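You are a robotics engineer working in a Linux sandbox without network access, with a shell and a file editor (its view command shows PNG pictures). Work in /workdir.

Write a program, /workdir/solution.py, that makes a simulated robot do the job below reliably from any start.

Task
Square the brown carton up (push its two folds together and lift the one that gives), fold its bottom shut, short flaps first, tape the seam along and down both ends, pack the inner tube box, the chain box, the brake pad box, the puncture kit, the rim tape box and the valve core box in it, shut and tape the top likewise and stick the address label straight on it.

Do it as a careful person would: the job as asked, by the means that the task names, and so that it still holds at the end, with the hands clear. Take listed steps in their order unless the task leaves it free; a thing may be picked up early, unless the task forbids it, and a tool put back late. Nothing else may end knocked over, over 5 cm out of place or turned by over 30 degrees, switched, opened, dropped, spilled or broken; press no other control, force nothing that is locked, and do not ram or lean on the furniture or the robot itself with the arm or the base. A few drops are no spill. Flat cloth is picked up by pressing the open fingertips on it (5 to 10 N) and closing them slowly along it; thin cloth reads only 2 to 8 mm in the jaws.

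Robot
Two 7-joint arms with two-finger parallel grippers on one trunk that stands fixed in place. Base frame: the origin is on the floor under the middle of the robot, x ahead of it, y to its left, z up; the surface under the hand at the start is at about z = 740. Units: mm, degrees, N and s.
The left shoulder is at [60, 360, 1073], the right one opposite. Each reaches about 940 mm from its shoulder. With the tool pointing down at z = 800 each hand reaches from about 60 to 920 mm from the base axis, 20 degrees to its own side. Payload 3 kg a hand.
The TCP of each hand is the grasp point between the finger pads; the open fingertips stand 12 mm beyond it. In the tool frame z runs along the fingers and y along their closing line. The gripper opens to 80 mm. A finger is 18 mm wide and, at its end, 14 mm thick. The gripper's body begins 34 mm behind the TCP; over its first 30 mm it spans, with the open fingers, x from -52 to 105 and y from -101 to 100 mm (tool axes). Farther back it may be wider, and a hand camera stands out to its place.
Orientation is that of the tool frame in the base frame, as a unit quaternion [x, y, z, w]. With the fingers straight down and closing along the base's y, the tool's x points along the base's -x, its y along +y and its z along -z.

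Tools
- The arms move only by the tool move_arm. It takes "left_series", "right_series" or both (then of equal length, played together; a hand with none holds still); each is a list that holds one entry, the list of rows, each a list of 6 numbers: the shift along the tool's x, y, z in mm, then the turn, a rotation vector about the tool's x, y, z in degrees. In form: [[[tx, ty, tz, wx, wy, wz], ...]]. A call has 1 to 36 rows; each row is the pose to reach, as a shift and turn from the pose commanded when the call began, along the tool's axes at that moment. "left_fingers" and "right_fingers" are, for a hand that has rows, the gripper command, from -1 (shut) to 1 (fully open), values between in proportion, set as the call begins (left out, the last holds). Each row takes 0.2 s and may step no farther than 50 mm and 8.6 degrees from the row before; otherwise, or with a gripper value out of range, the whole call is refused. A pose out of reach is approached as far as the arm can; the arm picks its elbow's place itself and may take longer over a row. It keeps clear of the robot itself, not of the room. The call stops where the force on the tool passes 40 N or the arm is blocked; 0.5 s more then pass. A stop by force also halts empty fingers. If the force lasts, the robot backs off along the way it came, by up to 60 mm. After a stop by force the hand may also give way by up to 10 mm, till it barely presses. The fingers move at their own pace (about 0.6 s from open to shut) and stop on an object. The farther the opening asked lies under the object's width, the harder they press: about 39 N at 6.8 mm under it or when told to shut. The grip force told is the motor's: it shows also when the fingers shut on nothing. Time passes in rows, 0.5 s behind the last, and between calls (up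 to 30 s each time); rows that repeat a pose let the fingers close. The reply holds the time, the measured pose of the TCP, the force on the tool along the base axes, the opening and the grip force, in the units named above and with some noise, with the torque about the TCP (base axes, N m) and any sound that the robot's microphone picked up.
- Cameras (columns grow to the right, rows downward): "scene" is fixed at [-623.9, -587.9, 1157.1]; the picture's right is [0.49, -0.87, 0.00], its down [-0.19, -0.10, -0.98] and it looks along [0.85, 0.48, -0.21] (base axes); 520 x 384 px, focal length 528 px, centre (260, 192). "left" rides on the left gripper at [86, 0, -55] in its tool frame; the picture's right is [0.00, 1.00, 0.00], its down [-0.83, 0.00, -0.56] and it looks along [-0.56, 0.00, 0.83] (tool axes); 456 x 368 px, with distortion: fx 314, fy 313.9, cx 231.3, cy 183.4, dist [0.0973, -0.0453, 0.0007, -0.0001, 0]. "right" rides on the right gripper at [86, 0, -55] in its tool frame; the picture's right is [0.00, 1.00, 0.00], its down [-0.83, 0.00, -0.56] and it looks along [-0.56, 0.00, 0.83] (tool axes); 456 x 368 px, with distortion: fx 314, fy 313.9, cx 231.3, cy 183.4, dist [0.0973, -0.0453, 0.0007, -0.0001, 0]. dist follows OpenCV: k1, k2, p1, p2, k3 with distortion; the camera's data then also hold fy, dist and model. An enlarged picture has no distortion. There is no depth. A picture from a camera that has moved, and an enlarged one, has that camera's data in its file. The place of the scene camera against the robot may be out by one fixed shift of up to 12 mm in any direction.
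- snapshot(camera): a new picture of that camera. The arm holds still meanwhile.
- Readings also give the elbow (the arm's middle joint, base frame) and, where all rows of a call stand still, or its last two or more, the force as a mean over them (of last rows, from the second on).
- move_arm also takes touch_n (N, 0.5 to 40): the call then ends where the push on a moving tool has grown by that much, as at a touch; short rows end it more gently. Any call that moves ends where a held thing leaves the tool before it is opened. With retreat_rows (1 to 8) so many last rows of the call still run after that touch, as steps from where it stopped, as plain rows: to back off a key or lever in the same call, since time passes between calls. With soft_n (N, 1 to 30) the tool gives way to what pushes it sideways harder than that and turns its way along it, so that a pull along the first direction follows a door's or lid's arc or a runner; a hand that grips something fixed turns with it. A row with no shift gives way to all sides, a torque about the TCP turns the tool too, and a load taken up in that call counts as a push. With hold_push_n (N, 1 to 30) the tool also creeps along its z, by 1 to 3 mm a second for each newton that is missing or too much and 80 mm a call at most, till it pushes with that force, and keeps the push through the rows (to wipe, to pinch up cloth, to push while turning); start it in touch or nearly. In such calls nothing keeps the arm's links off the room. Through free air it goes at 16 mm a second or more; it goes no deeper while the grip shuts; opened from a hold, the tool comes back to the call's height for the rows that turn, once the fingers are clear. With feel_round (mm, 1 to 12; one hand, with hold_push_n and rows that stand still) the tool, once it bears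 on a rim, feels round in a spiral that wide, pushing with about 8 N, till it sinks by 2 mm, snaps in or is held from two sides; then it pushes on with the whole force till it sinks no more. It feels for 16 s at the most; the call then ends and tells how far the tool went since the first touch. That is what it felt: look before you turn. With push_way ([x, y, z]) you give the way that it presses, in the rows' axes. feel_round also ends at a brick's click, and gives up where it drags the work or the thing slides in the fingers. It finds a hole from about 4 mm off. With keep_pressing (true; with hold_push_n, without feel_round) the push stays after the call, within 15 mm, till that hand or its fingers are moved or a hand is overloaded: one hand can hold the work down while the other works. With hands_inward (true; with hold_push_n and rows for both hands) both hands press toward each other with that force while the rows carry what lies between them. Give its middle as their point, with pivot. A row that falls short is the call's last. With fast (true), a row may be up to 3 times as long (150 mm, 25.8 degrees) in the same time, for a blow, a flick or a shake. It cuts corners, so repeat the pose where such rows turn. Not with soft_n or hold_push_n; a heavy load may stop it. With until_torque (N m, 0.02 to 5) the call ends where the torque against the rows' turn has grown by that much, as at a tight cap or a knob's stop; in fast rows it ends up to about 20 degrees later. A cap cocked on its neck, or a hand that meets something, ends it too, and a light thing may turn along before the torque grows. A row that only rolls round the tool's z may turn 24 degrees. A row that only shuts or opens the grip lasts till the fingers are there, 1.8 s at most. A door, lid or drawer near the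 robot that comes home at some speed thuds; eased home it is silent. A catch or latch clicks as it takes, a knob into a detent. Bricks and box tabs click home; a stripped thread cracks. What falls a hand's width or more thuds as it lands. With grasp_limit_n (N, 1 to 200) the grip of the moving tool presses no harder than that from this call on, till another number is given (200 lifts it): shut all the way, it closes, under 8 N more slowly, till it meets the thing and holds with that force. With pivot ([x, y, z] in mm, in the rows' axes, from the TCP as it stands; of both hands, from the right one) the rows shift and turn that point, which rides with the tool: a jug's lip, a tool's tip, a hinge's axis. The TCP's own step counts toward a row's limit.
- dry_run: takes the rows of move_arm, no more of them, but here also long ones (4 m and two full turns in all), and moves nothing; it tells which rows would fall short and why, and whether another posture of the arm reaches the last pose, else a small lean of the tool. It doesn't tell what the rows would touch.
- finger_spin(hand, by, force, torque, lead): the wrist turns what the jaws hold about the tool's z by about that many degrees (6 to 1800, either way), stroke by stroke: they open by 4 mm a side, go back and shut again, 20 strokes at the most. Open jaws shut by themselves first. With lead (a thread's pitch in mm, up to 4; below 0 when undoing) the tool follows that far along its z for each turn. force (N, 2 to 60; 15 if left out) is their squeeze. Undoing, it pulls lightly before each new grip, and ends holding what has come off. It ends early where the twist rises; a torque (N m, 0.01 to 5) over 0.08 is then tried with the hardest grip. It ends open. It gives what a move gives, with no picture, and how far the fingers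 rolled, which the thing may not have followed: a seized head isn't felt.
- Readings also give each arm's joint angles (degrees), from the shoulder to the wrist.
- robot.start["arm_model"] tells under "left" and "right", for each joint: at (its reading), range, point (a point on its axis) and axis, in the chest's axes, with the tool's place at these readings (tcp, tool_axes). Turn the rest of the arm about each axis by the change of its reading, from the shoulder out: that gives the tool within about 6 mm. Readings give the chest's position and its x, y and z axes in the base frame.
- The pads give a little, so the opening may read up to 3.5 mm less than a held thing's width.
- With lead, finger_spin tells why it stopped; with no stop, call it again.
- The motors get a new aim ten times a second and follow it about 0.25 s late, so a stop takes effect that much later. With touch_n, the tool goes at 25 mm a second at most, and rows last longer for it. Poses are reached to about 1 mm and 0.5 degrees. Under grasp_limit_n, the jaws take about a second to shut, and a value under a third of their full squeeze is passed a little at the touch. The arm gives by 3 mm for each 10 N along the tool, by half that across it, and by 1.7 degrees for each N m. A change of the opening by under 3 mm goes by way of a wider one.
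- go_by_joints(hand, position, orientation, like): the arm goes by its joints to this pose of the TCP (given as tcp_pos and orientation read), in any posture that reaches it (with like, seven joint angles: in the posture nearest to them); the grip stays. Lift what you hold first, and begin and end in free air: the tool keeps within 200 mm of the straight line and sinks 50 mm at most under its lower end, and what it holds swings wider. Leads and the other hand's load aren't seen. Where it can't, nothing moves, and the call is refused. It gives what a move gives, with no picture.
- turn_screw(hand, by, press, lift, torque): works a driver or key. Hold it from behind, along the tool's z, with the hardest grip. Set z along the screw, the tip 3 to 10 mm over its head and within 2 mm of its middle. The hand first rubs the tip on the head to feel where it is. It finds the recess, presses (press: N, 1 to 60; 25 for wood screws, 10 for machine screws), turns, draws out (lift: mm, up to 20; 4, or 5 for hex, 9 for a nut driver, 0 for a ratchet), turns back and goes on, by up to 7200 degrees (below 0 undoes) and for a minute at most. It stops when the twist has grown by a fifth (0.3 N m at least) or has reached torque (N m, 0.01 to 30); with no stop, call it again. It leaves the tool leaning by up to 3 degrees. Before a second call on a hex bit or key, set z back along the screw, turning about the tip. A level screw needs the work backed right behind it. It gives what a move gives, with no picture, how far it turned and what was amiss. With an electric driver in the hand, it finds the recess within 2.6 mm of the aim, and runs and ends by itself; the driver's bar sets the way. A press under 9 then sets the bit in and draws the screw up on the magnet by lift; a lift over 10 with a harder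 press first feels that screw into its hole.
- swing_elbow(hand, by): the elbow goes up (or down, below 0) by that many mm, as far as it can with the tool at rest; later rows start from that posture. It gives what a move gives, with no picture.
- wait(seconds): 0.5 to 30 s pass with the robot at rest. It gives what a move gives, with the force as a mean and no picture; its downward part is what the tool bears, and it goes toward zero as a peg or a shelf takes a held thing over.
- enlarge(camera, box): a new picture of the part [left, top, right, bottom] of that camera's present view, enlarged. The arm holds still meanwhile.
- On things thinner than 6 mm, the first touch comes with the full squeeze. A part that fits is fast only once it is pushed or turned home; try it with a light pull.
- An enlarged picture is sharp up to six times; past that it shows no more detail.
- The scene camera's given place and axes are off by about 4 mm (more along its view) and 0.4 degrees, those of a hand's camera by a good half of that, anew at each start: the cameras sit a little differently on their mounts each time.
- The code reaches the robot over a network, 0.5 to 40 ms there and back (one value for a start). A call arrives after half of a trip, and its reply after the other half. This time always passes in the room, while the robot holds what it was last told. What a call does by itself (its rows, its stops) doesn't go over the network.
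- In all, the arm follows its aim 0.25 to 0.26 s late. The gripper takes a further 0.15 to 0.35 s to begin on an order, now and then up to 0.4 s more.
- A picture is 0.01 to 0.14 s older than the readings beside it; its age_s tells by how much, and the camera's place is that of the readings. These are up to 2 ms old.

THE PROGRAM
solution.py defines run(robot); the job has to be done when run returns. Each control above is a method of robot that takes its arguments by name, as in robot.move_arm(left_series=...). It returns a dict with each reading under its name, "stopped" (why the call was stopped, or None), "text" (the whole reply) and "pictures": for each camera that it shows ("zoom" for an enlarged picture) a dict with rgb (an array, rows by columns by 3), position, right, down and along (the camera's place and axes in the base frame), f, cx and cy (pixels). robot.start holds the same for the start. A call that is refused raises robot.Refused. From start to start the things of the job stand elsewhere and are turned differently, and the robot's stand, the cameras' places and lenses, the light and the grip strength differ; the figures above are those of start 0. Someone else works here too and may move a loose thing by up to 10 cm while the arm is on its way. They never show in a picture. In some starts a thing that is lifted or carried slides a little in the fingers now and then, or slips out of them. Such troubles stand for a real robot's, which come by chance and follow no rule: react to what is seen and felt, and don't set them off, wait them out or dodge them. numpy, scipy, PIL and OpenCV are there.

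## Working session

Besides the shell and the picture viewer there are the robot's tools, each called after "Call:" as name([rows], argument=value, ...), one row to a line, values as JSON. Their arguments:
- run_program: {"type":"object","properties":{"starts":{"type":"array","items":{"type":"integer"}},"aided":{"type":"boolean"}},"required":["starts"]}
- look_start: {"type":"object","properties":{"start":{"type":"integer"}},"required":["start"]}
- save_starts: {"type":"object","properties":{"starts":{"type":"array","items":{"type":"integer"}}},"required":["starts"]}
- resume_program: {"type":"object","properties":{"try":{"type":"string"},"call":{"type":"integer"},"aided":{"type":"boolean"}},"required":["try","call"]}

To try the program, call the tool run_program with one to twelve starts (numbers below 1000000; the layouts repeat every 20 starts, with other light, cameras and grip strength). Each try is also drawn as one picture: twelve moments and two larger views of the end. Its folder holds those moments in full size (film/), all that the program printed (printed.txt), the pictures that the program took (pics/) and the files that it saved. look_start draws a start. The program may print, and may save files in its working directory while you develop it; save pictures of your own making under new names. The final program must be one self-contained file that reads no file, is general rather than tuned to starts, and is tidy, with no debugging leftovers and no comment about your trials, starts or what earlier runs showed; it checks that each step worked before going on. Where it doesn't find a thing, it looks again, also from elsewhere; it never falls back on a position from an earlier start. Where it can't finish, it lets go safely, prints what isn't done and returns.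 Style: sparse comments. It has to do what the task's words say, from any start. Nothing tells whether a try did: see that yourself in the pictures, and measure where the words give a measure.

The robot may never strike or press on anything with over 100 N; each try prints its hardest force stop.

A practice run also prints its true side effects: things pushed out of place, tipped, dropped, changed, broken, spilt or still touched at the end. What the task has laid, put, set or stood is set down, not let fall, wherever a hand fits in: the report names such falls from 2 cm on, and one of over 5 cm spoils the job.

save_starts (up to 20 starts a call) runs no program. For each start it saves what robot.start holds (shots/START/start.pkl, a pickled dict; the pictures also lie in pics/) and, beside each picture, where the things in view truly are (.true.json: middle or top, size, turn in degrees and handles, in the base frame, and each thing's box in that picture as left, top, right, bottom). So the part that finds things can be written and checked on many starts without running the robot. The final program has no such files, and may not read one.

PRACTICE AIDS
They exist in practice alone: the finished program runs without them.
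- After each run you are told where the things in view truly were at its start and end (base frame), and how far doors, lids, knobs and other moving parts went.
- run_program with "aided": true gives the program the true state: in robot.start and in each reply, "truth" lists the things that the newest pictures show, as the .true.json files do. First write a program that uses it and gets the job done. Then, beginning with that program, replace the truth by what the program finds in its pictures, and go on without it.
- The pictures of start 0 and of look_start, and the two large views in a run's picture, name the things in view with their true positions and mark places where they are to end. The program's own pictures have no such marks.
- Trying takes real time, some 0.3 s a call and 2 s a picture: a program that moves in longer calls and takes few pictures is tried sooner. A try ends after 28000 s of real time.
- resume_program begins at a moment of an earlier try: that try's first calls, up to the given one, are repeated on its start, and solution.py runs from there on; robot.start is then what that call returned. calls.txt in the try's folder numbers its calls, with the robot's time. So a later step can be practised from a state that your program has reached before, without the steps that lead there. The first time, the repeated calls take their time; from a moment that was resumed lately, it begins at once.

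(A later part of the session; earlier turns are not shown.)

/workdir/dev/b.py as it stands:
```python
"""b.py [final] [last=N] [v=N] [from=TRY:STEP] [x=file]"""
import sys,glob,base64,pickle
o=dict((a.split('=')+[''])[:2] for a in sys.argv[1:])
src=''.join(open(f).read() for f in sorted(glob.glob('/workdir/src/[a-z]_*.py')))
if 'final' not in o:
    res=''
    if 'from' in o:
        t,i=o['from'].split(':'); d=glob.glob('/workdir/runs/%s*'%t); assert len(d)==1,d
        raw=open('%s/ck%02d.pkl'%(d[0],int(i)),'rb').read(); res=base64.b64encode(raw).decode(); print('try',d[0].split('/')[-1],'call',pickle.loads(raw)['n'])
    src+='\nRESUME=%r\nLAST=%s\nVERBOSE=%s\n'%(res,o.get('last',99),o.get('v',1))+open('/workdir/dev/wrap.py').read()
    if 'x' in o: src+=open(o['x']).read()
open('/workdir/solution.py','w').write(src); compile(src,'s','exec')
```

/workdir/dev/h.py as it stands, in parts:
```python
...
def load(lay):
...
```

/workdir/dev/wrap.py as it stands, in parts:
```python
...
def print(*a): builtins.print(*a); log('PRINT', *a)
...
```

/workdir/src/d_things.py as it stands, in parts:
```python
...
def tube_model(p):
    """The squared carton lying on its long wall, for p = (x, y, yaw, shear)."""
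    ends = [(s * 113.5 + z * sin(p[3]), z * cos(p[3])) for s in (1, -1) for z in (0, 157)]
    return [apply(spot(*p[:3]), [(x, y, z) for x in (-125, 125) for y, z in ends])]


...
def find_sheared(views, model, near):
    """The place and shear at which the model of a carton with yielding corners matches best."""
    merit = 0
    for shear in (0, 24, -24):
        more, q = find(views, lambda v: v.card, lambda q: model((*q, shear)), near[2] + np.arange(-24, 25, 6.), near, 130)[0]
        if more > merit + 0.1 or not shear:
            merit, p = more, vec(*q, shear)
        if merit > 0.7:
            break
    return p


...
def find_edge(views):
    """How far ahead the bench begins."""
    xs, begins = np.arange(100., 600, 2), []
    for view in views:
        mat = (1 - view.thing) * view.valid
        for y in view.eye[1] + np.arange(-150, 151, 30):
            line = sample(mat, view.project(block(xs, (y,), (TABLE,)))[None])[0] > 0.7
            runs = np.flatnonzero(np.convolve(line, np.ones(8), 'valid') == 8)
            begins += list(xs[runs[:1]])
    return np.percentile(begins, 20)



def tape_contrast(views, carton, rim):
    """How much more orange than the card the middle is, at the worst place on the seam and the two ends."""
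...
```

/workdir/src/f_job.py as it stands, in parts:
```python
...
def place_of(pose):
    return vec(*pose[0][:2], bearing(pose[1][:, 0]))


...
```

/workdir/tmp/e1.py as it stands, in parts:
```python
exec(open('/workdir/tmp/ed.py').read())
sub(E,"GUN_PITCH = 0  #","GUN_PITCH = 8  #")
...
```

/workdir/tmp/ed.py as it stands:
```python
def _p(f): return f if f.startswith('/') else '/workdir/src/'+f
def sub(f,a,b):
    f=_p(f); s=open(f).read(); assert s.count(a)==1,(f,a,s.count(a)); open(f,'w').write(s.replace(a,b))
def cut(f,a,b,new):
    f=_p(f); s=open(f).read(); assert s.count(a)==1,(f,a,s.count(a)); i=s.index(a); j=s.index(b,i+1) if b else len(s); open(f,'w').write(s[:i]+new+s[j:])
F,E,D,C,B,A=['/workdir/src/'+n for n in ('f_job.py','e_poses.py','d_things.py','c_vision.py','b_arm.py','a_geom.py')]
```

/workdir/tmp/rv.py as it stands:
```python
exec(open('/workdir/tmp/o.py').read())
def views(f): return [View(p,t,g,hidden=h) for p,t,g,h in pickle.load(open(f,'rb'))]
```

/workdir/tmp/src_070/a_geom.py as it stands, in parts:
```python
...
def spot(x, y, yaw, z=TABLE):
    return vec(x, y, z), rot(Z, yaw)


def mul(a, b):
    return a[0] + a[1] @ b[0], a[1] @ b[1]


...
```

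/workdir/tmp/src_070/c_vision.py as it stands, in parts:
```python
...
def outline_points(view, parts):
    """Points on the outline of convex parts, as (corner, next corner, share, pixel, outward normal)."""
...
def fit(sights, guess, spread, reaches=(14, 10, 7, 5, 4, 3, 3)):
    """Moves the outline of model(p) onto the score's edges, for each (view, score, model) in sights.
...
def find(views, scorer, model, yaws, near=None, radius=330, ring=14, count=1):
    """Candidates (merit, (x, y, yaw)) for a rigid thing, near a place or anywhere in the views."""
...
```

```bash
cd /workdir; sed -n 521,770p src/f_job.py; cat src/z_run.py dev/wrap.py
```

```text
        self.gun_home = None

    def hold_flaps(self):
        """Presses both long flaps flat with the left hand, closing the fingers so that they don't slide."""
        bot, begin = self.bot, np.clip(min(self.flaps[2:]) - 2, 34, 50)
        r = (35 + 3.5 * cos(begin)) / sin(begin)
        bot.travel(left=mul(self.carton, on_seam(self.rim, 80)), gaps=80)
        for a in (begin, 54, 65, 77, 90):
            dz = r * cos(a) + 3.5 * sin(a) - 3.5 - 1.5 * (a > begin)
            bot.move(left=mul(self.carton, on_seam(self.rim, dz)), gaps=2 * (75 - r * sin(a) + 3.5 * cos(a)))
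        bot.move(left=mul(self.carton, on_seam(self.rim, -6)), step=3, hold=2)

    def lay_tape(self):
        """Rolls the tape up the far end, along the seam and down the near end, and cuts it there."""
        bot, rim, carton = self.bot, self.rim, self.carton
        bot.move(right=eased(bot.aim['right'], mul(carton, shift(taping(rim, 160, 63, 0), -70 * Y)), 20))
        self.hold_flaps()
        roller = Roller(bot, carton, rim, self.droop())
        roller.go(150, 30, 0, step=25)
        roller.go(142, -43, 0, step=25)
        roller.go(131, -43, 0)
        # The tape sticks from about 4 N on, and little more than that turns the handle in the fingers.
        roller.follow((0, 0), 0, 5, lambda x, z: roller.feeds or roller.presses(4.4, 1.2))
        roller.follow((0, 0), 9, 4.5, lambda x, z: z > -9)
        wall = min(roller.at[0], 118)
        roller.follow((0, 90), 4, 4.5, lambda x, z: x < wall - 16)
        roller.follow((90, 90), 9, 8, lambda x, z: x < wall - 36)
        if not roller.feeds:
            raise Failed('the tape does not stick')
        aside = vec(-40, 110, rim + 83), lean(heading(45), 20)
        bot.move(left=[up(bot.aim['left'], 60), mul(carton, aside), mul(carton, beside_seam(rim, 40))])
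        bot.move(left=mul(carton, beside_seam(rim, -7)), gaps=50, step=8, hold=1)
        for x, tilt in ((40, 0), (0, 10), (-35, 25), (-65, 42), (-90, 56)):
            roller.advance(roller.at[0] - x, 8, tilt, step=8)
        roller.advance(5, 6)
        top = roller.at[1]
        roller.follow((90, 180), 5, 5, lambda x, z: z < top - 6)
        # The gun's head would hook on the rim of the wall, so it passes that with a gap.
        wall = roller.at[0]
        for x, z in ((wall - 10, top - 12), (wall - 10, top - 32), (wall - 1, top - 32)):
            roller.go(x, z, 56, step=8)
        roller.normal = 180
        roller.follow((180, 180), 0, 6, lambda x, z: roller.presses(4.6, 0.5))
        roller.follow((180, 180), 8, 5.5, lambda x, z: z < top - 68)
        for tilt in range(48, 19, -4):
            roller.advance(0, 5, tilt, turn=2)
            if bot.heard('snap') or np.linalg.norm(roller.push) > 13:
                break
        roller.go(*roller.at - (25, 0), roller.tilt, step=5)
        roller.go(-165, 83, 20, step=15)
        bot.move(left=up(bot.aim['left'], 80))

    def tape(self):
        """Tapes the seam; a strip that turns out incomplete gets another one over it."""
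        if min(self.flaps[2:]) < 33:
            self.fold_longs()
        if min(self.flaps[2:]) < SHUT or not self.is_taped():
            if self.troubled:
                self.to_station()
            self.take_gun()
            self.lay_tape()
            self.flaps[:] = 90
            self.put_gun_back()
            if not self.is_taped():
                raise Failed('the tape does not run along the seam and down both ends')
        self.put_gun_back()
        self.see_carton()
        if min(self.flaps[2:]) < SHUT:
            raise Failed('the tape does not hold the flaps shut')

    def is_taped(self):
        views = self.look_around(self.carton, self.rim, place_of(self.carton)[2] - 78, 400)
        return tape_contrast(views, self.carton, self.rim) > 0.1

    def turn_over(self):
        """Turns the carton upright, and sets it down where the goods can be reached beside its open flaps."""
        rim, stay = RIM_UPRIGHT, (0 * Z, np.eye(3))
        if self.rim == rim:
            return

        def turning(k, press=-15):
            carton, tilt = flipping(stay, stay, k)
            return carried(both(on_end, (press, END_GRIP, tilt)), up(carton, {0: END_GRIP - 190, 1: -11 - END_GRIP}.get(k, 0)))
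        self.carry(self.plan(self.carton, range(78, 103, 12), joined(both(on_end, (-20, self.rim - 27, 15)), turning(0), turning(0.5))))
        self.see_carton()
        work = joined(turning(1), both(in_flap, ('long', 0, 12), ('long', 115), ('short', 0, 12), ('short', 120)), both(on_short, (rim, SPLAYED, 0, 20), (rim, 135)),
                      [[box_release(name, size) for name, (size, _) in GOODS.items()][::2], []])
        grasps = [self.grasps(name, p) for name, p in self.goods.items()]

        def in_the_way(place):
            solids = carton_solids(place, rim, [SPLAYED - 6] * 4)
            return sum(choose(options, lambda option: [crowding(option[1], solids, 25)])[0] for options in grasps) / 2
        goal = self.plan(self.carton, range(66, 103, 12), work, in_the_way)
        held = self.clamp(self.carton, lambda side, press: on_end(side, press, END_GRIP, 54), [])
        press = 113.5 - apply(held[0][0], (-9, 0, 12))[0]
        way = [carried(both(on_end, (press, END_GRIP, tilt)), carton)
               for carton, tilt in (flipping(self.carton, goal, k) for k in np.linspace(0, 1, 25))]
        self.bear(*joined(*way), turn=6)
        self.carton, self.rim, self.flaps, self.bot.above = goal, rim, vec(0, 0, 0, 0), TABLE + 205
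        self.set_down(mul(goal, (178 * Z, rot(X, 180))), *(both(on_end, (p, END_GRIP, 116)) for p in (press, -25)))
        self.see_carton()

    def splay(self):
        """Bends the top flaps outward, out of the way of the hand."""
        for kind, end in (('long', 115), ('short', 120)):
            self.start_at(in_flap, (kind, 0, 12), (kind, end), 26)
            self.sweep(in_flap, [(kind, a) for a in (*range(0, end, 10), end)], step=12, hold=2)
            self.sweep(in_flap, [(kind, a) for a in range(end, 40, -15)], step=25)
        self.flaps[:] = SPLAYED
        self.see_carton()
        if max(self.flaps) > -45:
            raise Failed('the top flaps do not stay open')

    def grasps(self, name, p):
        """The ways to take a box, as (cost, (pose, points that the hand passes)), the carton left aside."""
        size, solids, arm = p[3:], self.solids(name), self.bot.arm['left']
        cases = list(itertools.product((0, 90, 180, 270) if size[0] == size[1] else (90, 270), (0, -8, 8, -15, 15)))
        poses = [mul((vec(*p[:2], TABLE + size[2] / 2), rot(Z, p[2] + turn) @ rot(Y, roll)), box_grasp(name, size)) for turn, roll in cases]
        strain = arm.strain([up(pose, dz) for pose in poses for dz in (0, 70)]).reshape(-1, 2).max(1)
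        points = [np.vstack([hand_points(up(pose, dz), size[1] + 14) for dz in (0, 30, 60, 90)]) for pose in poses]
        return [(abs(roll) / 4 + more + crowding(option[1], solids, 8), option) for (_, roll), more, option in zip(cases, strain, zip(poses, points))]

    def plan_grasp(self, name, p):
        solids, arm = carton_solids(self.carton, self.rim, self.flaps), self.bot.arm['left']
        twist = arm.split(mul(self.carton, box_release(name, p[3:])))[2]
        return choose(self.grasps(name, p), lambda option: [crowding(option[1], solids), abs(arm.split(option[0])[2] - twist) / 200])[1][0]

    def pack(self, name):
        bot, fallen = self.bot, name in self.fallen
        if np.linalg.norm(bot.aim['right'][0] - PARKED['right'][0]) > 20:
            bot.travel(right=PARKED['right'])
        try:
            p = self.close_in(name, 'left', self.goods[name], lambda views, near: find_box(views, name, lambda q: self.is_free(q, name), near, fallen),
                              functools.partial(self.plan_grasp, name), 150 if fallen else 45, min(80, self.goods[name][4] + 16))
        except Failed:
            # What slipped over the open carton and is nowhere on the bench has fallen into it.
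            if not fallen or bot.reply['stopped'] or np.linalg.norm(self.goods[name][:2] - self.carton[0][:2]) > 190:
                raise
        else:
            self.goods[name] = p
            grasp = self.plan_grasp(name, p)
            self.reach(name, 'left', grasp, p[4] + 18)
            self.grip(name, 'left', p[4] - 1, p[4] + 18)
            self.held['left'] = grasp, p[4] + 18
            self.put('left', mul(self.carton, box_release(name, p[3:])), p[4] + 8, 45)
        del self.goods[name]

    def take_label(self):
        bot = self.bot

        def over_label(distance):
            bot.travel(right=camera_pose(vec(*self.label[:2], LABEL_Z), -X, 25, distance), gaps=80)
            return [bot.look('right')]
        self.label = self.seek('address label', lambda views: find_label(views, self.label), lambda: over_label(260), lambda: over_label(400))
        end = mul(spot(*self.label, LABEL_Z), (-57 * X, np.eye(3)))

        def peel(slant, *cases):
            return [mul(end, on_label((x, 0, z), slant)) for x, z in cases]

        def strain(slant):
            way = peel(slant, (45, 90), (-8, 23), (14, 3))
            return bot.arm['right'].follow(bot.arm['right'].descend(way[:1], [LABEL_GRIP_SEED])[0], way)
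        slant = choose([(0, 45), (12, 36)], strain)[1]
        bot.go('right', peel(slant, (45, 90))[0], LABEL_GRIP_SEED)
        bot.move(right=peel(slant, (-8, 23), (-4, 3), (14, 3)), gaps=44, step=15)
        for x, z, gap in ((14, 3, 24), (16, 9, 14), (19, 17, 8), (27, 28, 7), (29, 31, 0)):
            bot.move(right=peel(slant, (x, z)), gaps=gap, hold=2)
        bot.move(right=peel(slant, (28, 43), (40, 73), (60, 113), (60, 220)), step=10)
        return slant

    def stick_label(self):
        """Lays the label along the seam, its far end first, and presses it down all along."""
        bot, carton, top = self.bot, self.carton, RIM_UPRIGHT + 3.5

        def lay(*cases):
            return [mul(carton, on_label((x, -33, top + z), slant, curl)) for x, z, curl in cases]

        def press(x, dz):
            return mul(carton, rest(lean(Y, 50), -19, 19, vec(x, -22, top + dz), Z))
        slant = self.take_label()
        bot.travel(left=mul(carton, (vec(37, 150, 210), lean(Y, 50))), gaps=10)
        bot.move(right=lay((13, 170, 52), (13, 100, 52)), step=25)
        bot.move(right=lay((13, 87, 52), (-11, 68, 54), (-24, 44, 58), (-28, 31, 58)), step=5, hold=1)
        bot.move(left=[mul(carton, (vec(37, 80, 170), lean(Y, 50))), press(37, 15)])
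        bot.move(left=press(37, -4), step=5, hold=1)
        bot.move(gaps={'right': 26}, hold=2)
        bot.move(right=shift(bot.aim['right'], carton[1] @ (-20, -60, 2)), step=4)
        bot.move(left=press(37, 60), right=up(bot.aim['right'], 150))

    def rub_label(self):
        views = self.look_around(self.carton, self.rim)
        p = find_label(views, place_of(self.carton), TABLE + RIM_UPRIGHT + 3.5)
        if p is None:
            raise Failed('the label is not to be seen on the carton')
        label = spot(*p[:2], place_of(self.carton)[2], TABLE + RIM_UPRIGHT + 3.5)
        dabs = [mul(label, rest(lean(Y, 0), -19, 19, vec(x, 0, dz), Z)) for x in (36, 0, -36) for dz in (12, -4, -4, 12)]
        self.bot.travel(up(dabs[0], 30), PARKED['right'], gaps=10)
        for k in range(0, 12, 4):
            self.bot.move(left=dabs[k:k + 2], step=8, hold=1)
            self.bot.move(left=dabs[k + 3], step=8)
        self.see_carton()
        if abs(wrap(p[2] - place_of(self.carton)[2], 90)) > 8:
            raise Failed('the label is crooked')

    def recover(self, trouble):
        """Notes where a dropped thing has to be looked for, frees the hands and looks at the carton again."""
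        if isinstance(trouble, Dropped):
            hand = 'left' if 'left hand' in str(trouble) else 'right'
            below = self.bot.pose(hand)
            if self.held.pop(hand, None) and hand == 'right':
                self.gun = vec(*mul(below, inv(GUN_GRIP))[0][:2], self.gun[2])
            elif hand == 'left':
                name = next(name for name in GOODS if name in self.goods)
                self.goods[name][:2] = below[0][:2]
                self.fallen.add(name)
        self.let_go()
        if self.carton is not None:
            self.see_carton()
        elif self.tube is not None:
            with contextlib.suppress(Failed):
                self.see_tube()

    def attempt(self, name, step, tries=5):
        trouble = None
        for self.troubled in range(tries):
            try:
                if trouble:
                    self.recover(trouble)
                return step()
            except Failed as new:
                trouble = new
                print(f'{name}: {trouble}')
        with contextlib.suppress(Failed):
            self.recover(trouble)
        raise trouble

    def steps(self):
        return [('find the things', self.survey), ('square the carton', self.square), ('stand it bottom up', self.stand_up),
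                ('fold the short bottom flaps', self.fold_shorts), ('move it within reach of the tape gun', self.to_station),
                ('fold the long bottom flaps', self.fold_longs), ('tape the bottom', self.tape),
                ('turn it upright', self.turn_over), ('open the top flaps', self.splay),
                *((f'pack the {name}', functools.partial(self.pack, name)) for name in GOODS),
                ('look at the carton', self.see_carton),
                ('fold the short top flaps', self.fold_shorts), ('move it within reach of the tape gun', self.to_station),
                ('fold the long top flaps', self.fold_longs), ('tape the top', self.tape),
                ('stick the label on', self.stick_label), ('press the label down', self.rub_label)]


def run(robot):
    job = Job(robot)
    steps = job.steps()
    for done, (name, step) in enumerate(steps):
        try:
            job.attempt(name, step)
        except Failed as trouble:
            print(f'Stopped, because {trouble}. Not done:', '; '.join(name for name, _ in steps[done:]))
            return
    print('The carton is packed, taped and labelled.')

# ================= dev wrapper
import sys, pickle, base64, time, builtins, traceback
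np.set_printoptions(precision=1, suppress=True, linewidth=200)
_log = open('log.txt', 'w')
def print(*a): builtins.print(*a); log('PRINT', *a)
def log(*a): builtins.print(*a, file=_log, flush=True)
class Proxy:
    def __init__(s, r, n=0, start=None):
        s.r, s.n, s.Refused, s.truth, s.t = r, n, r.Refused, {}, 0
        s.start = {**(start or {}), **r.start}
    def __getattr__(s, name):
        def call(**k):
            rep = getattr(s.r, name)(**k); s.n += 1; s.t = rep.get('time_s', s.t)
            if name in ('snapshot', 'enlarge'):
                for t in rep.get('truth') or []: s.truth[t['name']] = t; t['n'] = s.n
            elif name != 'dry_run' and (VERBOSE or rep.get('stopped')):
                log('    %d %s %.0fs' % (s.n, name[:4], s.t), *['%s %s F%s g%.0f%s %s' % (h[0], np.round(rep[h + '_tcp_pos']).astype(int), vec(*rep[h + '_ft_force']), rep[h + '_finger_gap'], ' T%s' % np.round(100 * vec(*rep[h + '_torque']) @ Rotation.from_quat(rep[h + '_orientation']).as_matrix()).astype(int) if h == 'right' and 18 < rep[h + '_finger_gap'] < 25 else '', np.round(rep[h + '_joint angles']).astype(int).tolist() if VERBOSE > 1 or rep.get('stopped') or name != 'move_arm' or len(k.get(h + '_series', [[]])[0]) > 9 else '') for h in HANDS if VERBOSE > 1 or rep.get('stopped') or h + '_series' in k or k.get('hand') == h], str(rep.get('stopped') or '')[:150])
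            if name == 'dry_run' and 'every row' not in rep['text']: log('    %d DRY' % s.n, rep['text'][:260])
            if name == 'move_arm' and not rep.get('stopped'):
                t = [l for l in rep['text'].split('\n') if 'short' in l or 'reach' in l]
                if t: log('    %d TEXT' % s.n, ' '.join(t)[:300])
            snd = [l for l in rep.get('text', '').split('\n') if 'sound' in l.lower() or 'heard' in l.lower()]
            if snd and set(snd[0][7:].split(', ')) != {'rip'}: log('    %d SOUND' % s.n, snd)
            return rep
        return call
def true_carton(px):
    T = px.truth; o = []
    if 'brown carton' in T:
        t = T['brown carton']; o.append('C%s y%s t%s' % (t['centre'], t['yaw'], t['tilt']))
    for n, t in sorted(T.items()):
        if 'now' in t and t['n'] >= px.n - 1: o.append('%s=%g' % (''.join(w[0] for w in n.split()[2:]), t['now']))
    return ' '.join(o)
def shot(px, tag, views, parts):
    ims = []
    for v in views:
        im = v.rgb.copy()
        if parts is not None:
            for p in outline_points(v, parts)[3]: cv2.circle(im, (int(round(p[0])), int(round(p[1]))), 1, (255, 0, 255), -1)
        ims.append(im)
    cv2.imwrite('v%03d_%s.png' % (px.n, tag), np.hstack(ims)[:, :, ::-1])
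    pickle.dump([(v.picture, v.tool, v.gap_, v.hidden) for v in views], open('v%03d_%s.pkl' % (px.n, tag), 'wb'))
_vi = View.__init__
def _vi2(s, picture, tool, gap, hidden=()):
    _vi(s, picture, tool, gap, hidden); s.picture, s.tool, s.gap_, s.hidden = picture, tool, gap, hidden
View.__init__ = _vi2
def terr(px, name, xy, yaw, per=180):
    t = px.truth.get(name)
    return '' if not t else 'err %s %.1f' % (np.array(xy) - t['centre'][:2], wrap(yaw - t['yaw'], per))
def hook(px):
    g = globals()
    def wrapf(name, model, extra):
        f = g[name]
        def w(views, *a, **k):
            t0 = time.process_time(); p = f(views, *a, **k)
            log('  %d %s' % (px.n, name), a[0] if a and isinstance(a[0], str) else '', None if p is None else vec(*p), '' if p is None and name != 'find_carton' else extra(p, *a), '%.1fs' % (time.process_time() - t0))
            if len(views) < 4 or p is None or name == 'find_flat': shot(px, name[5:], views, None if p is None else model(p, *a))
            return p
        g[name] = w
    def flat_err(p, *a):
        t = px.truth.get('brown carton'); return terr(px, 'brown carton', p[:2], p[2] - 90, 360)
    def carton_err(p, *a):
        t = px.truth.get('brown carton')
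        if not t or p is None: return true_carton(px)
        d = (vec(*t['centre'][:2], 0) - vec(*p[:2], 0)) @ rot(Z, p[2])
        return 'err [%.1f %.1f] %.1f | ' % (d[0] - 0 * sin(p[3]), abs(d[1]) - 76.75, wrap(p[2] - t['yaw'], 180)) + true_carton(px)
    wrapf('find_flat', lambda p, *a: flat_model(p), flat_err)
    wrapf('find_tube', lambda p, *a: tube_model(p), lambda p, *a: flat_err(p) + ' ' + true_carton(px))
    wrapf('find_carton', lambda p, rim, *a: carton_model(rim)(p), carton_err)
    wrapf('find_gun', lambda p, *a: gun_model(p), lambda p, *a: terr(px, 'red tape gun', apply(spot(*p), (-140, 48, 0))[:2], p[2]))
    wrapf('find_label', lambda p, near=None, z=LABEL_Z: rigid(LABEL, z=z)(p), lambda p, *a: terr(px, 'address label', p[:2], p[2] - 90))
    wrapf('find_box', lambda p, n, *a: box_model(p[3:])(p), lambda p, n, *a: terr(px, n, p[:2], p[2], 90 if 'rim' in n else 180))
    plan = Job.best_place
    def plan2(s, *a, **k):
        t0 = time.process_time(); r = plan(s, *a, **k); log('  plan', place_of(r), 'cost %.1f' % LASTC[0], '%.1fs' % (time.process_time() - t0)); return r
    Job.best_place = plan2
    ft = g['fit']
    def fit2(sights, guess, spread, *a):
        r = ft(sights, guess, spread, *a)
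        if sys._getframe(1).f_code.co_name == 'square': log('  hover', r[0] - guess, 'share %.2f' % r[1]); shot(px, 'hover', [s[0] for s in sights], flat_model(r[0]))
        return r
    g['fit'] = fit2
    tc = g['tape_contrast']
    def tc2(vs, c, rim):
        r = tc(vs, c, rim); log('  %d tape_contrast %.2f' % (px.n, r)); shot(px, 'ends', vs, None); pickle.dump((c, rim), open('v%03d_endspose.pkl' % px.n, 'wb')); return r
    g['tape_contrast'] = tc2
    rg = Roller.go
    def rg2(s, *a, **k):
        rg(s, *a, **k); log('  R %d' % px.n, '%.0f,%.0f t%d n%.0f F%.1f,%.1f g%.1f' % (*s.at, s.tilt, s.normal, *s.push, s.pried), 'SNAP' * s.bot.heard('snap') + '~' * s.bot.heard('rip'))
    Roller.go = rg2
    dr = Job.droop
    def dr2(s):
        r = dr(s); t = px.truth.get('red tape gun'); log('  G droop %.1f' % r, t and t['tilt'], 'grip', s.bot.reply['right_grasp_force'], s.handle); return r
    Job.droop = dr2
    ch = g['choose']
    def ch2(*a):
        r = ch(*a); LASTC[0] = r[0]
        if not isinstance(r[1], tuple) or isinstance(r[1][0], (int, float)): log('  choose', r)
        return r
    g['choose'] = ch2
LASTC = [0]
def run(robot):
    ck = pickle.loads(base64.b64decode(RESUME)) if RESUME else None
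    px = Proxy(robot, ck['n'] if ck else 0, ck and ck['start']); hook(px)
    job = Job(px); first = 0
    if ck:
        job.__dict__.update(ck['job']); job.bot.__dict__.update(ck['bot']); first = ck['i']
    try:
        if 'experiment' in globals(): return experiment(job, px)
        for i, (name, step) in enumerate(job.steps()):
            if i < first: continue
            if i > LAST: break
            pickle.dump({'n': px.n, 'i': i, 'start': {k: px.start[k] for k in ('arm_model', 'chest position')},
                         'job': {k: v for k, v in job.__dict__.items() if k != 'bot'},
                         'bot': {k: getattr(job.bot, k) for k in ('aim', 'above')}}, open('ck%02d.pkl' % i, 'wb'))
            log('== %d %s (call %d, %.0fs)' % (i, name, px.n, px.t))
            if hasattr(job, 'attempt'): job.attempt(name, step)
            else: step()
        log('DONE', px.n, px.t)
    except Exception as e:
        log('FAILED', repr(e), [(f.name, f.lineno) for f in traceback.extract_tb(e.__traceback__)][1:])
        for h in HANDS: log('   ', h, job.bot.pose(h)[0], 'aim', job.bot.aim[h][0], np.round(job.bot.reply[h + '_joint angles']))
    for cam in ('scene', 'left', 'right'):
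        cv2.imwrite('end_%s.png' % cam, px.snapshot(camera=cam)['pictures'][cam]['rgb'][:, :, ::-1])
    log('end', true_carton(px))
```

```bash
cd /workdir; cat tmp/a4.py tmp/ck.py; cat dev/s.sh dev/l.sh dev/r.sh; ls runs | tail -30
```

```text
exec(open('/workdir/tmp/ck.py').read())
import glob
for f in sorted(glob.glob('/workdir/runs/067_start25/v*_tube.pkl')+glob.glob('/workdir/runs/067_start32/v*_tube.pkl')):
    vs=views(f); n=int(f.split('/v')[-1][:3]); d=f.rsplit('/',1)[0]
    line=[l for l in open(d+'/log.txt') if l.startswith('  %d find_tube'%n)][0]
    ck=pickle.load(open(d+'/ck01.pkl','rb')); near=place_of(mul(ck['job']['flat'],spot(0,-80,0,0)))
    print(f[14:],line.strip()[:150],'\n    ->',find_tube(vs,near))
exec(open('/workdir/tmp/rv.py').read())
class Dummy: pass
def loadck(run,i):
    ck=pickle.load(open(f'/workdir/runs/{run}/ck{i:02d}.pkl','rb'))
    st=dict(ck['start'])
    for h in HANDS:
        st[h+'_tcp_pos']=ck['bot']['aim'][h][0]; st[h+'_orientation']=Rotation.from_matrix(ck['bot']['aim'][h][1]).as_quat(); st[h+'_ft_force']=[0,0,0]
    d=Dummy(); d.start=st; job=Job(d); job.__dict__.update(ck['job']); job.bot.__dict__.update(ck['bot']); return job
#!/bin/bash
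# s.sh RUNPREFIX : troubles of each start
for d in /workdir/runs/$1_start*; do echo "-- $(basename $d): $(grep '^==' $d/log.txt | tail -1)"; grep -E "PRINT|FAILED|DONE|DRY|SOUND|None|TEXT|  G " $d/log.txt | grep -v snap | sed 's/  */ /g' | cut -c1-${2:-230} | head -${3:-24}; done
#!/bin/bash
# l.sh RUN FROM TO : log between steps, short
sed -n "/^== $2 /,/^== ${3:-99} /p" /workdir/runs/$1/log.txt | grep -v "^  choose" | sed 's/  */ /g; s/\[ /[/g; s/np.float64//g' | cut -c1-${4:-190}
#!/bin/bash
# r.sh RUN [width] : roller steps in short
grep -E '^  R |PRINT|tape_contrast|  G ' /workdir/runs/$1/log.txt | awk '{ if ($1=="R") {printf "%s %s %s %s%s%s|", $3,$4,$5,$6,($7 ~ /^g-?0\.[0-2]$/?"":" "$7),($8?" "$8:"")} else print "\n"$0}' | sed 's/ n[0-9]* F/ /g; s/ t0 / /g; s/ t56 / /g' | grep -v '^$' | cut -c1-${2:-1700}
064_start10
064_start11
064_start3
064_start7
065_start3
066_start10
067_start21
067_start24
067_start25
067_start26
067_start28
067_start32
067_start33
067_start34
068_start35
068_start36
068_start37
068_start38
068_start39
069_start28
070_start40
070_start42
070_start44
070_start45
070_start48
070_start52
070_start53
070_start54
071_start53
072_start54
```

```bash
cd /workdir; cat > tmp/a5.py <<'E'
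exec(open('/workdir/tmp/ck.py').read())
import glob
np.set_printoptions(precision=1,suppress=True)
for f in ['runs/067_start32/v044_tube.pkl','runs/067_start32/v053_tube.pkl']:
    vs=views(f); d=f.rsplit('/',1)[0]
    ck=pickle.load(open(d+'/ck01.pkl','rb')); near=place_of(mul(ck['job']['flat'],spot(0,-80,0,0)))
    print('near',near)
    for sh in (0,24,-24):
        print(sh,find(vs, lambda v: v.card, lambda q: tube_model((*q, sh)), near[2] + np.arange(-24, 25, 6.), near, 130)[:2])
    p,s=fit([(v, v.card, tube_model) for v in vs], (410,-105,16,-12), (15, 15, 10, 15)); print(p,s)
    ims=[]
    for v in vs:
        im=v.rgb.copy()
        for q in outline_points(v,tube_model(p))[3]: cv2.circle(im,(int(q[0]),int(q[1])),1,(255,0,255),-1)
        ims.append(np.vstack([im,np.dstack([(v.card*255).astype(np.uint8)]*3)]))
    cv2.imwrite('tmp/m%s.png'%f[-12:-9],np.hstack(ims)[:,:,::-1])
E
python3 tmp/a5.py
```

```text
near [411.5 -45.9  13.9]
0 [(np.float64(0.49625935162094764), array([ 422.6, -143.8,   17.7])), (np.float64(0.4648241206030151), array([ 418.3, -131.4,   18. ]))]
24 [(np.float64(0.28463476070528965), array([ 417.9, -133.1,   17.2])), (np.float64(0.20506329113924052), array([ 428.8, -168.9,   16.3]))]
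-24 [(np.float64(0.4282178217821782), array([404.9, -86.9,  16.1])), (np.float64(0.3523573200992556), array([398.5, -65.6,  16.3]))]
[ 411.1 -109.1   17.2  -11.1] 0.7139303482587065
near [411.5 -45.9  13.9]
0 [(np.float64(0.5088607594936709), array([ 422.8, -144.5,   17.6])), (np.float64(0.47341772151898737), array([ 418.2, -131.6,   18. ]))]
24 [(np.float64(0.2850958147356587), array([ 418.5, -131.7,   16.4])), (np.float64(0.20408163265306123), array([ 431.8, -177.2,   16.3]))]
-24 [(np.float64(0.4228855721393035), array([405.1, -85.7,  16.2])), (np.float64(0.3125), array([401.5, -72.8,  16.3]))]
[ 411.2 -108.6   17.1  -11.4] 0.7455919395465995
```

```bash
cd /workdir; python3 - <<'E'
exec(open('/workdir/tmp/ed.py').read())
sub(D,"for shear in (0, 24, -24):","for shear in (0, 12, -12, 24, -24):")
sub(D,"    return np.percentile(begins, 20)\n\n\n\n","    return np.percentile(begins, 20)\n\n\n")
E
cat tmp/rv.py | head -20; python3 tmp/a4.py
```

```text
exec(open('/workdir/tmp/o.py').read())
def views(f): return [View(p,t,g,hidden=h) for p,t,g,h in pickle.load(open(f,'rb'))]
067_start25/v034_tube.pkl 34 find_tube  None  0.2s 
    -> [ 617.4   36.  -102.1  -25.4]
067_start32/v044_tube.pkl 44 find_tube  None  0.2s 
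    -> [ 411.1 -109.1   17.2  -11.1]
067_start32/v047_tube.pkl 47 find_tube  None  0.2s 
    -> [ 412.2 -107.6   16.   -11.9]
067_start32/v050_tube.pkl 50 find_tube  [ 412.8 -112.    16.4  -10.2] err [ 2.8 -7. ] 0.4 C[410.0, -105.0, 742.0] y-74.0 t0 bbf=0 btf=0 bw=102.2 lbf=1.3 ltf=0 lw=77.8 rtf=-0 rw 
    -> [ 412.7 -111.9   16.4  -10.2]
067_start32/v053_tube.pkl 53 find_tube  None  0.2s 
    -> [ 411.2 -108.7   17.1  -11.4]
```

```bash
cd /workdir; sleep 330; cat tmp/h3.txt | cut -c1-260 | head -70
```

```text
L0 flat[388 145   8] edge 297 drag[-17 -24 -18]:8(4s) 1[453,6,-1]:2 2[468,66,96]:1 4[468,132,24]:2 7[468,132,102]:0 7[424,22,90]:11 17[490,176,18]:4 rows 2413 56s
    1 rlim1 0 square/travel; 1 lq6 -1 square; 6 hh 3 tape/lay_ta; 8 llim4 4 splay/travel; 19 hh 3 tape/lay_ta GO 1l 1r 1r 8l 17r
L1 flat[500 -12  16] edge 298 drag[ -5  27 -12]:8(4s) 1[505,-110,4]:1 2[534,-88,96]:0 4[512,22,24]:6 7[512,0,78]:0 7[490,-132,90]:8(7s) 17[556,0,18]:19 rows 2395 58s
    6 rroom 4 tape/reach; 6 hh 3 tape/lay_ta; 6 rlim4 6 tape/go; 19 rroom 4 tape/reach; 19 hh 3 tape/lay_ta GO 1l 6r 17r 19r
L2 flat[421  99   0] edge 246 drag[0 0 0]:1(0s) 1[421,24,0]:6 2[424,22,96]:0 4[468,110,30]:3 7[468,110,78]:0 7[380,-22,90]:60(8s) 17[490,88,18]:11 rows 2394 53s
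    1 lq6 1 square; 1 rq6 2 square; 6 hh 3 tape/lay_ta; 8 llim4 6 splay/travel; 14 llim4 3 pack/travel; 16 llim4 7 fold_s/travel; 17 rq6 1 to_sta/bear; 17 rlim1 0 to_sta/travel; 19 hh 3 tape/lay_ta GO 16r 19r
L3 flat[480 198   3] edge 346 drag[-52 -24  -6]:7(5s) 1[472,71,-3]:1 2[450,132,80]:1 4[494,110,24]:2 7[494,110,78]:0 7[472,66,102]:9 17[494,176,18]:4 rows 2401 52s
    1 lq6 2 square; 1 lroom 3 square; 6 hh 3 tape/lay_ta; 8 llim4 6 splay/travel; 19 hh 3 tape/lay_ta GO 
L4 flat[404 205   8] edge 248 drag[0 0 0]:2(0s) 1[445,84,8]:4 2[468,132,96]:1 4[468,110,30]:2 7[446,110,78]:0 7[380,44,90]:35 17[490,176,18]:5 rows 2354 49s
    1 llim4 2 square/travel; 1 lq6 -5 square; 2 lq6 -1 stand_/travel; 2 llim4 3 stand_/prepar; 6 hh 3 tape/lay_ta; 8 llim4 4 splay/travel; 9 flap 7 pack/travel; 19 hh 3 tape/lay_ta GO 2l 8l 16l
L5 flat[618  45 -95] edge 296 drag[-42  23  18]:14(8s) 1[526,-46,-14]:5 2[534,-44,96]:0 4[534,66,18]:3 7[534,66,102]:0 7[578,-22,102]:16 17[534,88,18]:9 rows 2451 61s
    1 rlim7 0 square/travel; 1 rq6 -3 square; 6 hh 3 tape/lay_ta; 12 llim4 6 pack/travel; 19 hh 3 tape/lay_ta GO 1r
L6 flat[521  51   0] edge 346 drag[0 0 0]:7(4s) 1[471,-74,0]:1 2[516,-22,96]:1 4[538,66,18]:3 7[560,44,102]:0 7[450,-88,90]:6 17[516,88,18]:10 rows 2378 50s
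    1 lroom 3 square; 6 hh 3 tape/lay_ta; 17 rq6 2 to_sta/bear; 17 rlim1 2 to_sta/travel; 19 hh 3 tape/lay_ta GO 8l
L7 flat[522  50   0] edge 344 drag[0 0 0]:1(0s) 1[497,-50,0]:1 2[514,-22,96]:0 4[492,110,24]:3 7[514,88,102]:0 7[470,-88,90]:8(6s) 17[492,88,18]:11 rows 2386 50s
    6 hh 3 tape/lay_ta; 17 rq6 3 to_sta/bear; 17 rlim1 0 to_sta/travel; 19 hh 3 tape/lay_ta GO 14l
L8 flat[574 199   0] edge 396 drag[0 0 0]:1(0s) 1[574,99,0]:0 2[566,110,96]:0 4[544,66,18]:3 7[544,66,78]:0 7[500,66,102]:3 17[522,132,18]:7 rows 2360 47s
    2 rlim7 6 stand_/clamp; 6 hh 3 tape/lay_ta; 19 hh 3 tape/lay_ta GO 
L9 flat[547  36   2] edge 344 drag[ 0 12  0]:6(3s) 1[549,-52,2]:0 2[514,-44,72]:0 4[536,66,18]:3 7[536,66,102]:0 7[492,-88,90]:3 17[514,66,18]:13 rows 2404 51s
    6 hh 3 tape/lay_ta; 17 rq6 3 to_sta/bear; 17 rlim1 0 to_sta/travel; 19 hh 3 tape/lay_ta GO 
L10 flat[518  91   3] edge 348 drag[-12  24  -6]:8(4s) 1[500,15,-3]:1 2[518,44,96]:0 4[496,88,24]:2 7[496,88,78]:0 7[518,-22,90]:3 17[518,110,18]:7 rows 2384 50s
    6 hh 3 tape/lay_ta; 19 hh 3 tape/lay_ta GO 
L11 flat[533  91   5] edge 394 drag[0 0 0]:0(0s) 1[542,-8,5]:1 2[542,0,72]:0 4[542,44,18]:3 7[542,44,78]:0 7[476,-44,90]:3 17[542,88,18]:9 rows 2361 48s
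    6 hh 3 tape/lay_ta; 19 hh 3 tape/lay_ta GO 
L12 flat[392  32  14] edge 250 drag[ -4  14 -12]:6(3s) 1[468,-102,-7]:3 2[490,-88,96]:0 4[556,-88,18]:12 7[578,-110,102]:1 7[380,-88,90]:37(9s) 17[468,66,18]:15 rows 2439 58s
    1 lq6 2 square; 1 rq6 3 square; 2 rq6 3 stand_/travel; 2 rlim4 5 stand_/travel; 4 lq4 27 to_sta/travel; 6 rq6 -10 tape/reach; 6 rlim4 5 tape/put_gu; 6 hh 3 tape/lay_ta; 7 lq4 27 turn_o/travel; 8 rlim4 6 splay/sweep; 14 llim4 7 pack/travel; 17 rlim4 6 to_st
L13 flat[529 168  20] edge 302 drag[0 0 0]:3(0s) 1[555,98,-7]:1 2[556,88,96]:0 4[490,110,24]:2 7[490,110,78]:0 7[490,22,90]:7 17[512,132,18]:6 rows 2342 46s
    6 hh 3 tape/lay_ta; 19 hh 3 tape/lay_ta; 20 rlim4 6 stick_/take_l GO 
```

```bash
cd /workdir; sleep 100; tail -12 tmp/h3.txt | cut -c1-260; python3 dev/b.py; cp -r src tmp/src_073
```

```text
    1 lq6 2 square; 1 rq6 3 square; 2 rq6 3 stand_/travel; 2 rlim4 5 stand_/travel; 4 lq4 27 to_sta/travel; 6 rq6 -10 tape/reach; 6 rlim4 5 tape/put_gu; 6 hh 3 tape/lay_ta; 7 lq4 27 turn_o/travel; 8 rlim4 6 splay/sweep; 14 llim4 7 pack/travel; 17 rlim4 6 to_st
L13 flat[529 168  20] edge 302 drag[0 0 0]:3(0s) 1[555,98,-7]:1 2[556,88,96]:0 4[490,110,24]:2 7[490,110,78]:0 7[490,22,90]:7 17[512,132,18]:6 rows 2342 46s
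    6 hh 3 tape/lay_ta; 19 hh 3 tape/lay_ta; 20 rlim4 6 stick_/take_l GO 
L14 flat[422 -18  13] edge 296 drag[ -4  14 -12]:8(16s) 1[469,-128,1]:1 2[490,-44,96]:1 4[468,-22,30]:20 7[468,-22,78]:0 7[402,-132,90]:9 17[512,44,18]:16 rows 2481 68s
    6 hh 3 tape/lay_ta; 6 rlim4 4 tape/go; 17 rq6 1 to_sta/bear; 17 rlim1 0 to_sta/travel; 19 hh 3 tape/lay_ta; 19 rlim4 7 tape/go GO 1l 2r 6r 7r 8l 17r
L15 flat[426  28  12] edge 298 drag[ -4  14 -12]:7(4s) 1[447,-84,0]:1 2[468,-44,96]:0 4[490,66,30]:4 7[490,44,90]:0 7[402,-66,90]:9(7s) 17[468,110,18]:10 rows 2428 56s
    6 hh 3 tape/lay_ta; 17 rq6 2 to_sta/bear; 17 rlim1 0 to_sta/travel; 19 hh 3 tape/lay_ta GO 2r 6r 19r
L16 flat[614  19  -3] edge 441 drag[ 0 24  0]:7(9s) 1[609,-82,-3]:1 2[633,-44,96]:0 4[567,0,18]:6 7[567,0,78]:0 7[567,-88,90]:1 17[589,-22,18]:20 rows 2412 53s
    6 rq4 38 tape/lay_ta; 6 hh 3 tape/lay_ta; 19 rq4 25 tape/lay_ta; 19 hh 0 tape/lay_ta GO 
    SHORT tape/lay_tape right [ 792.7  -30.9 1071.9] q[ 2 75 28 25 55 94 82]
L17 flat[494 112  -3] edge 298 drag[0 0 0]:0(0s) 1[489,37,-3]:0 2[512,44,96]:0 4[490,110,24]:2 7[490,110,78]:0 7[468,-22,90]:12 17[512,110,18]:8 rows 2360 49s
    6 hh 3 tape/lay_ta; 12 llim7 0 pack/travel; 17 rlim1 4 to_sta/travel; 19 hh 3 tape/lay_ta GO 8l 8l
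```

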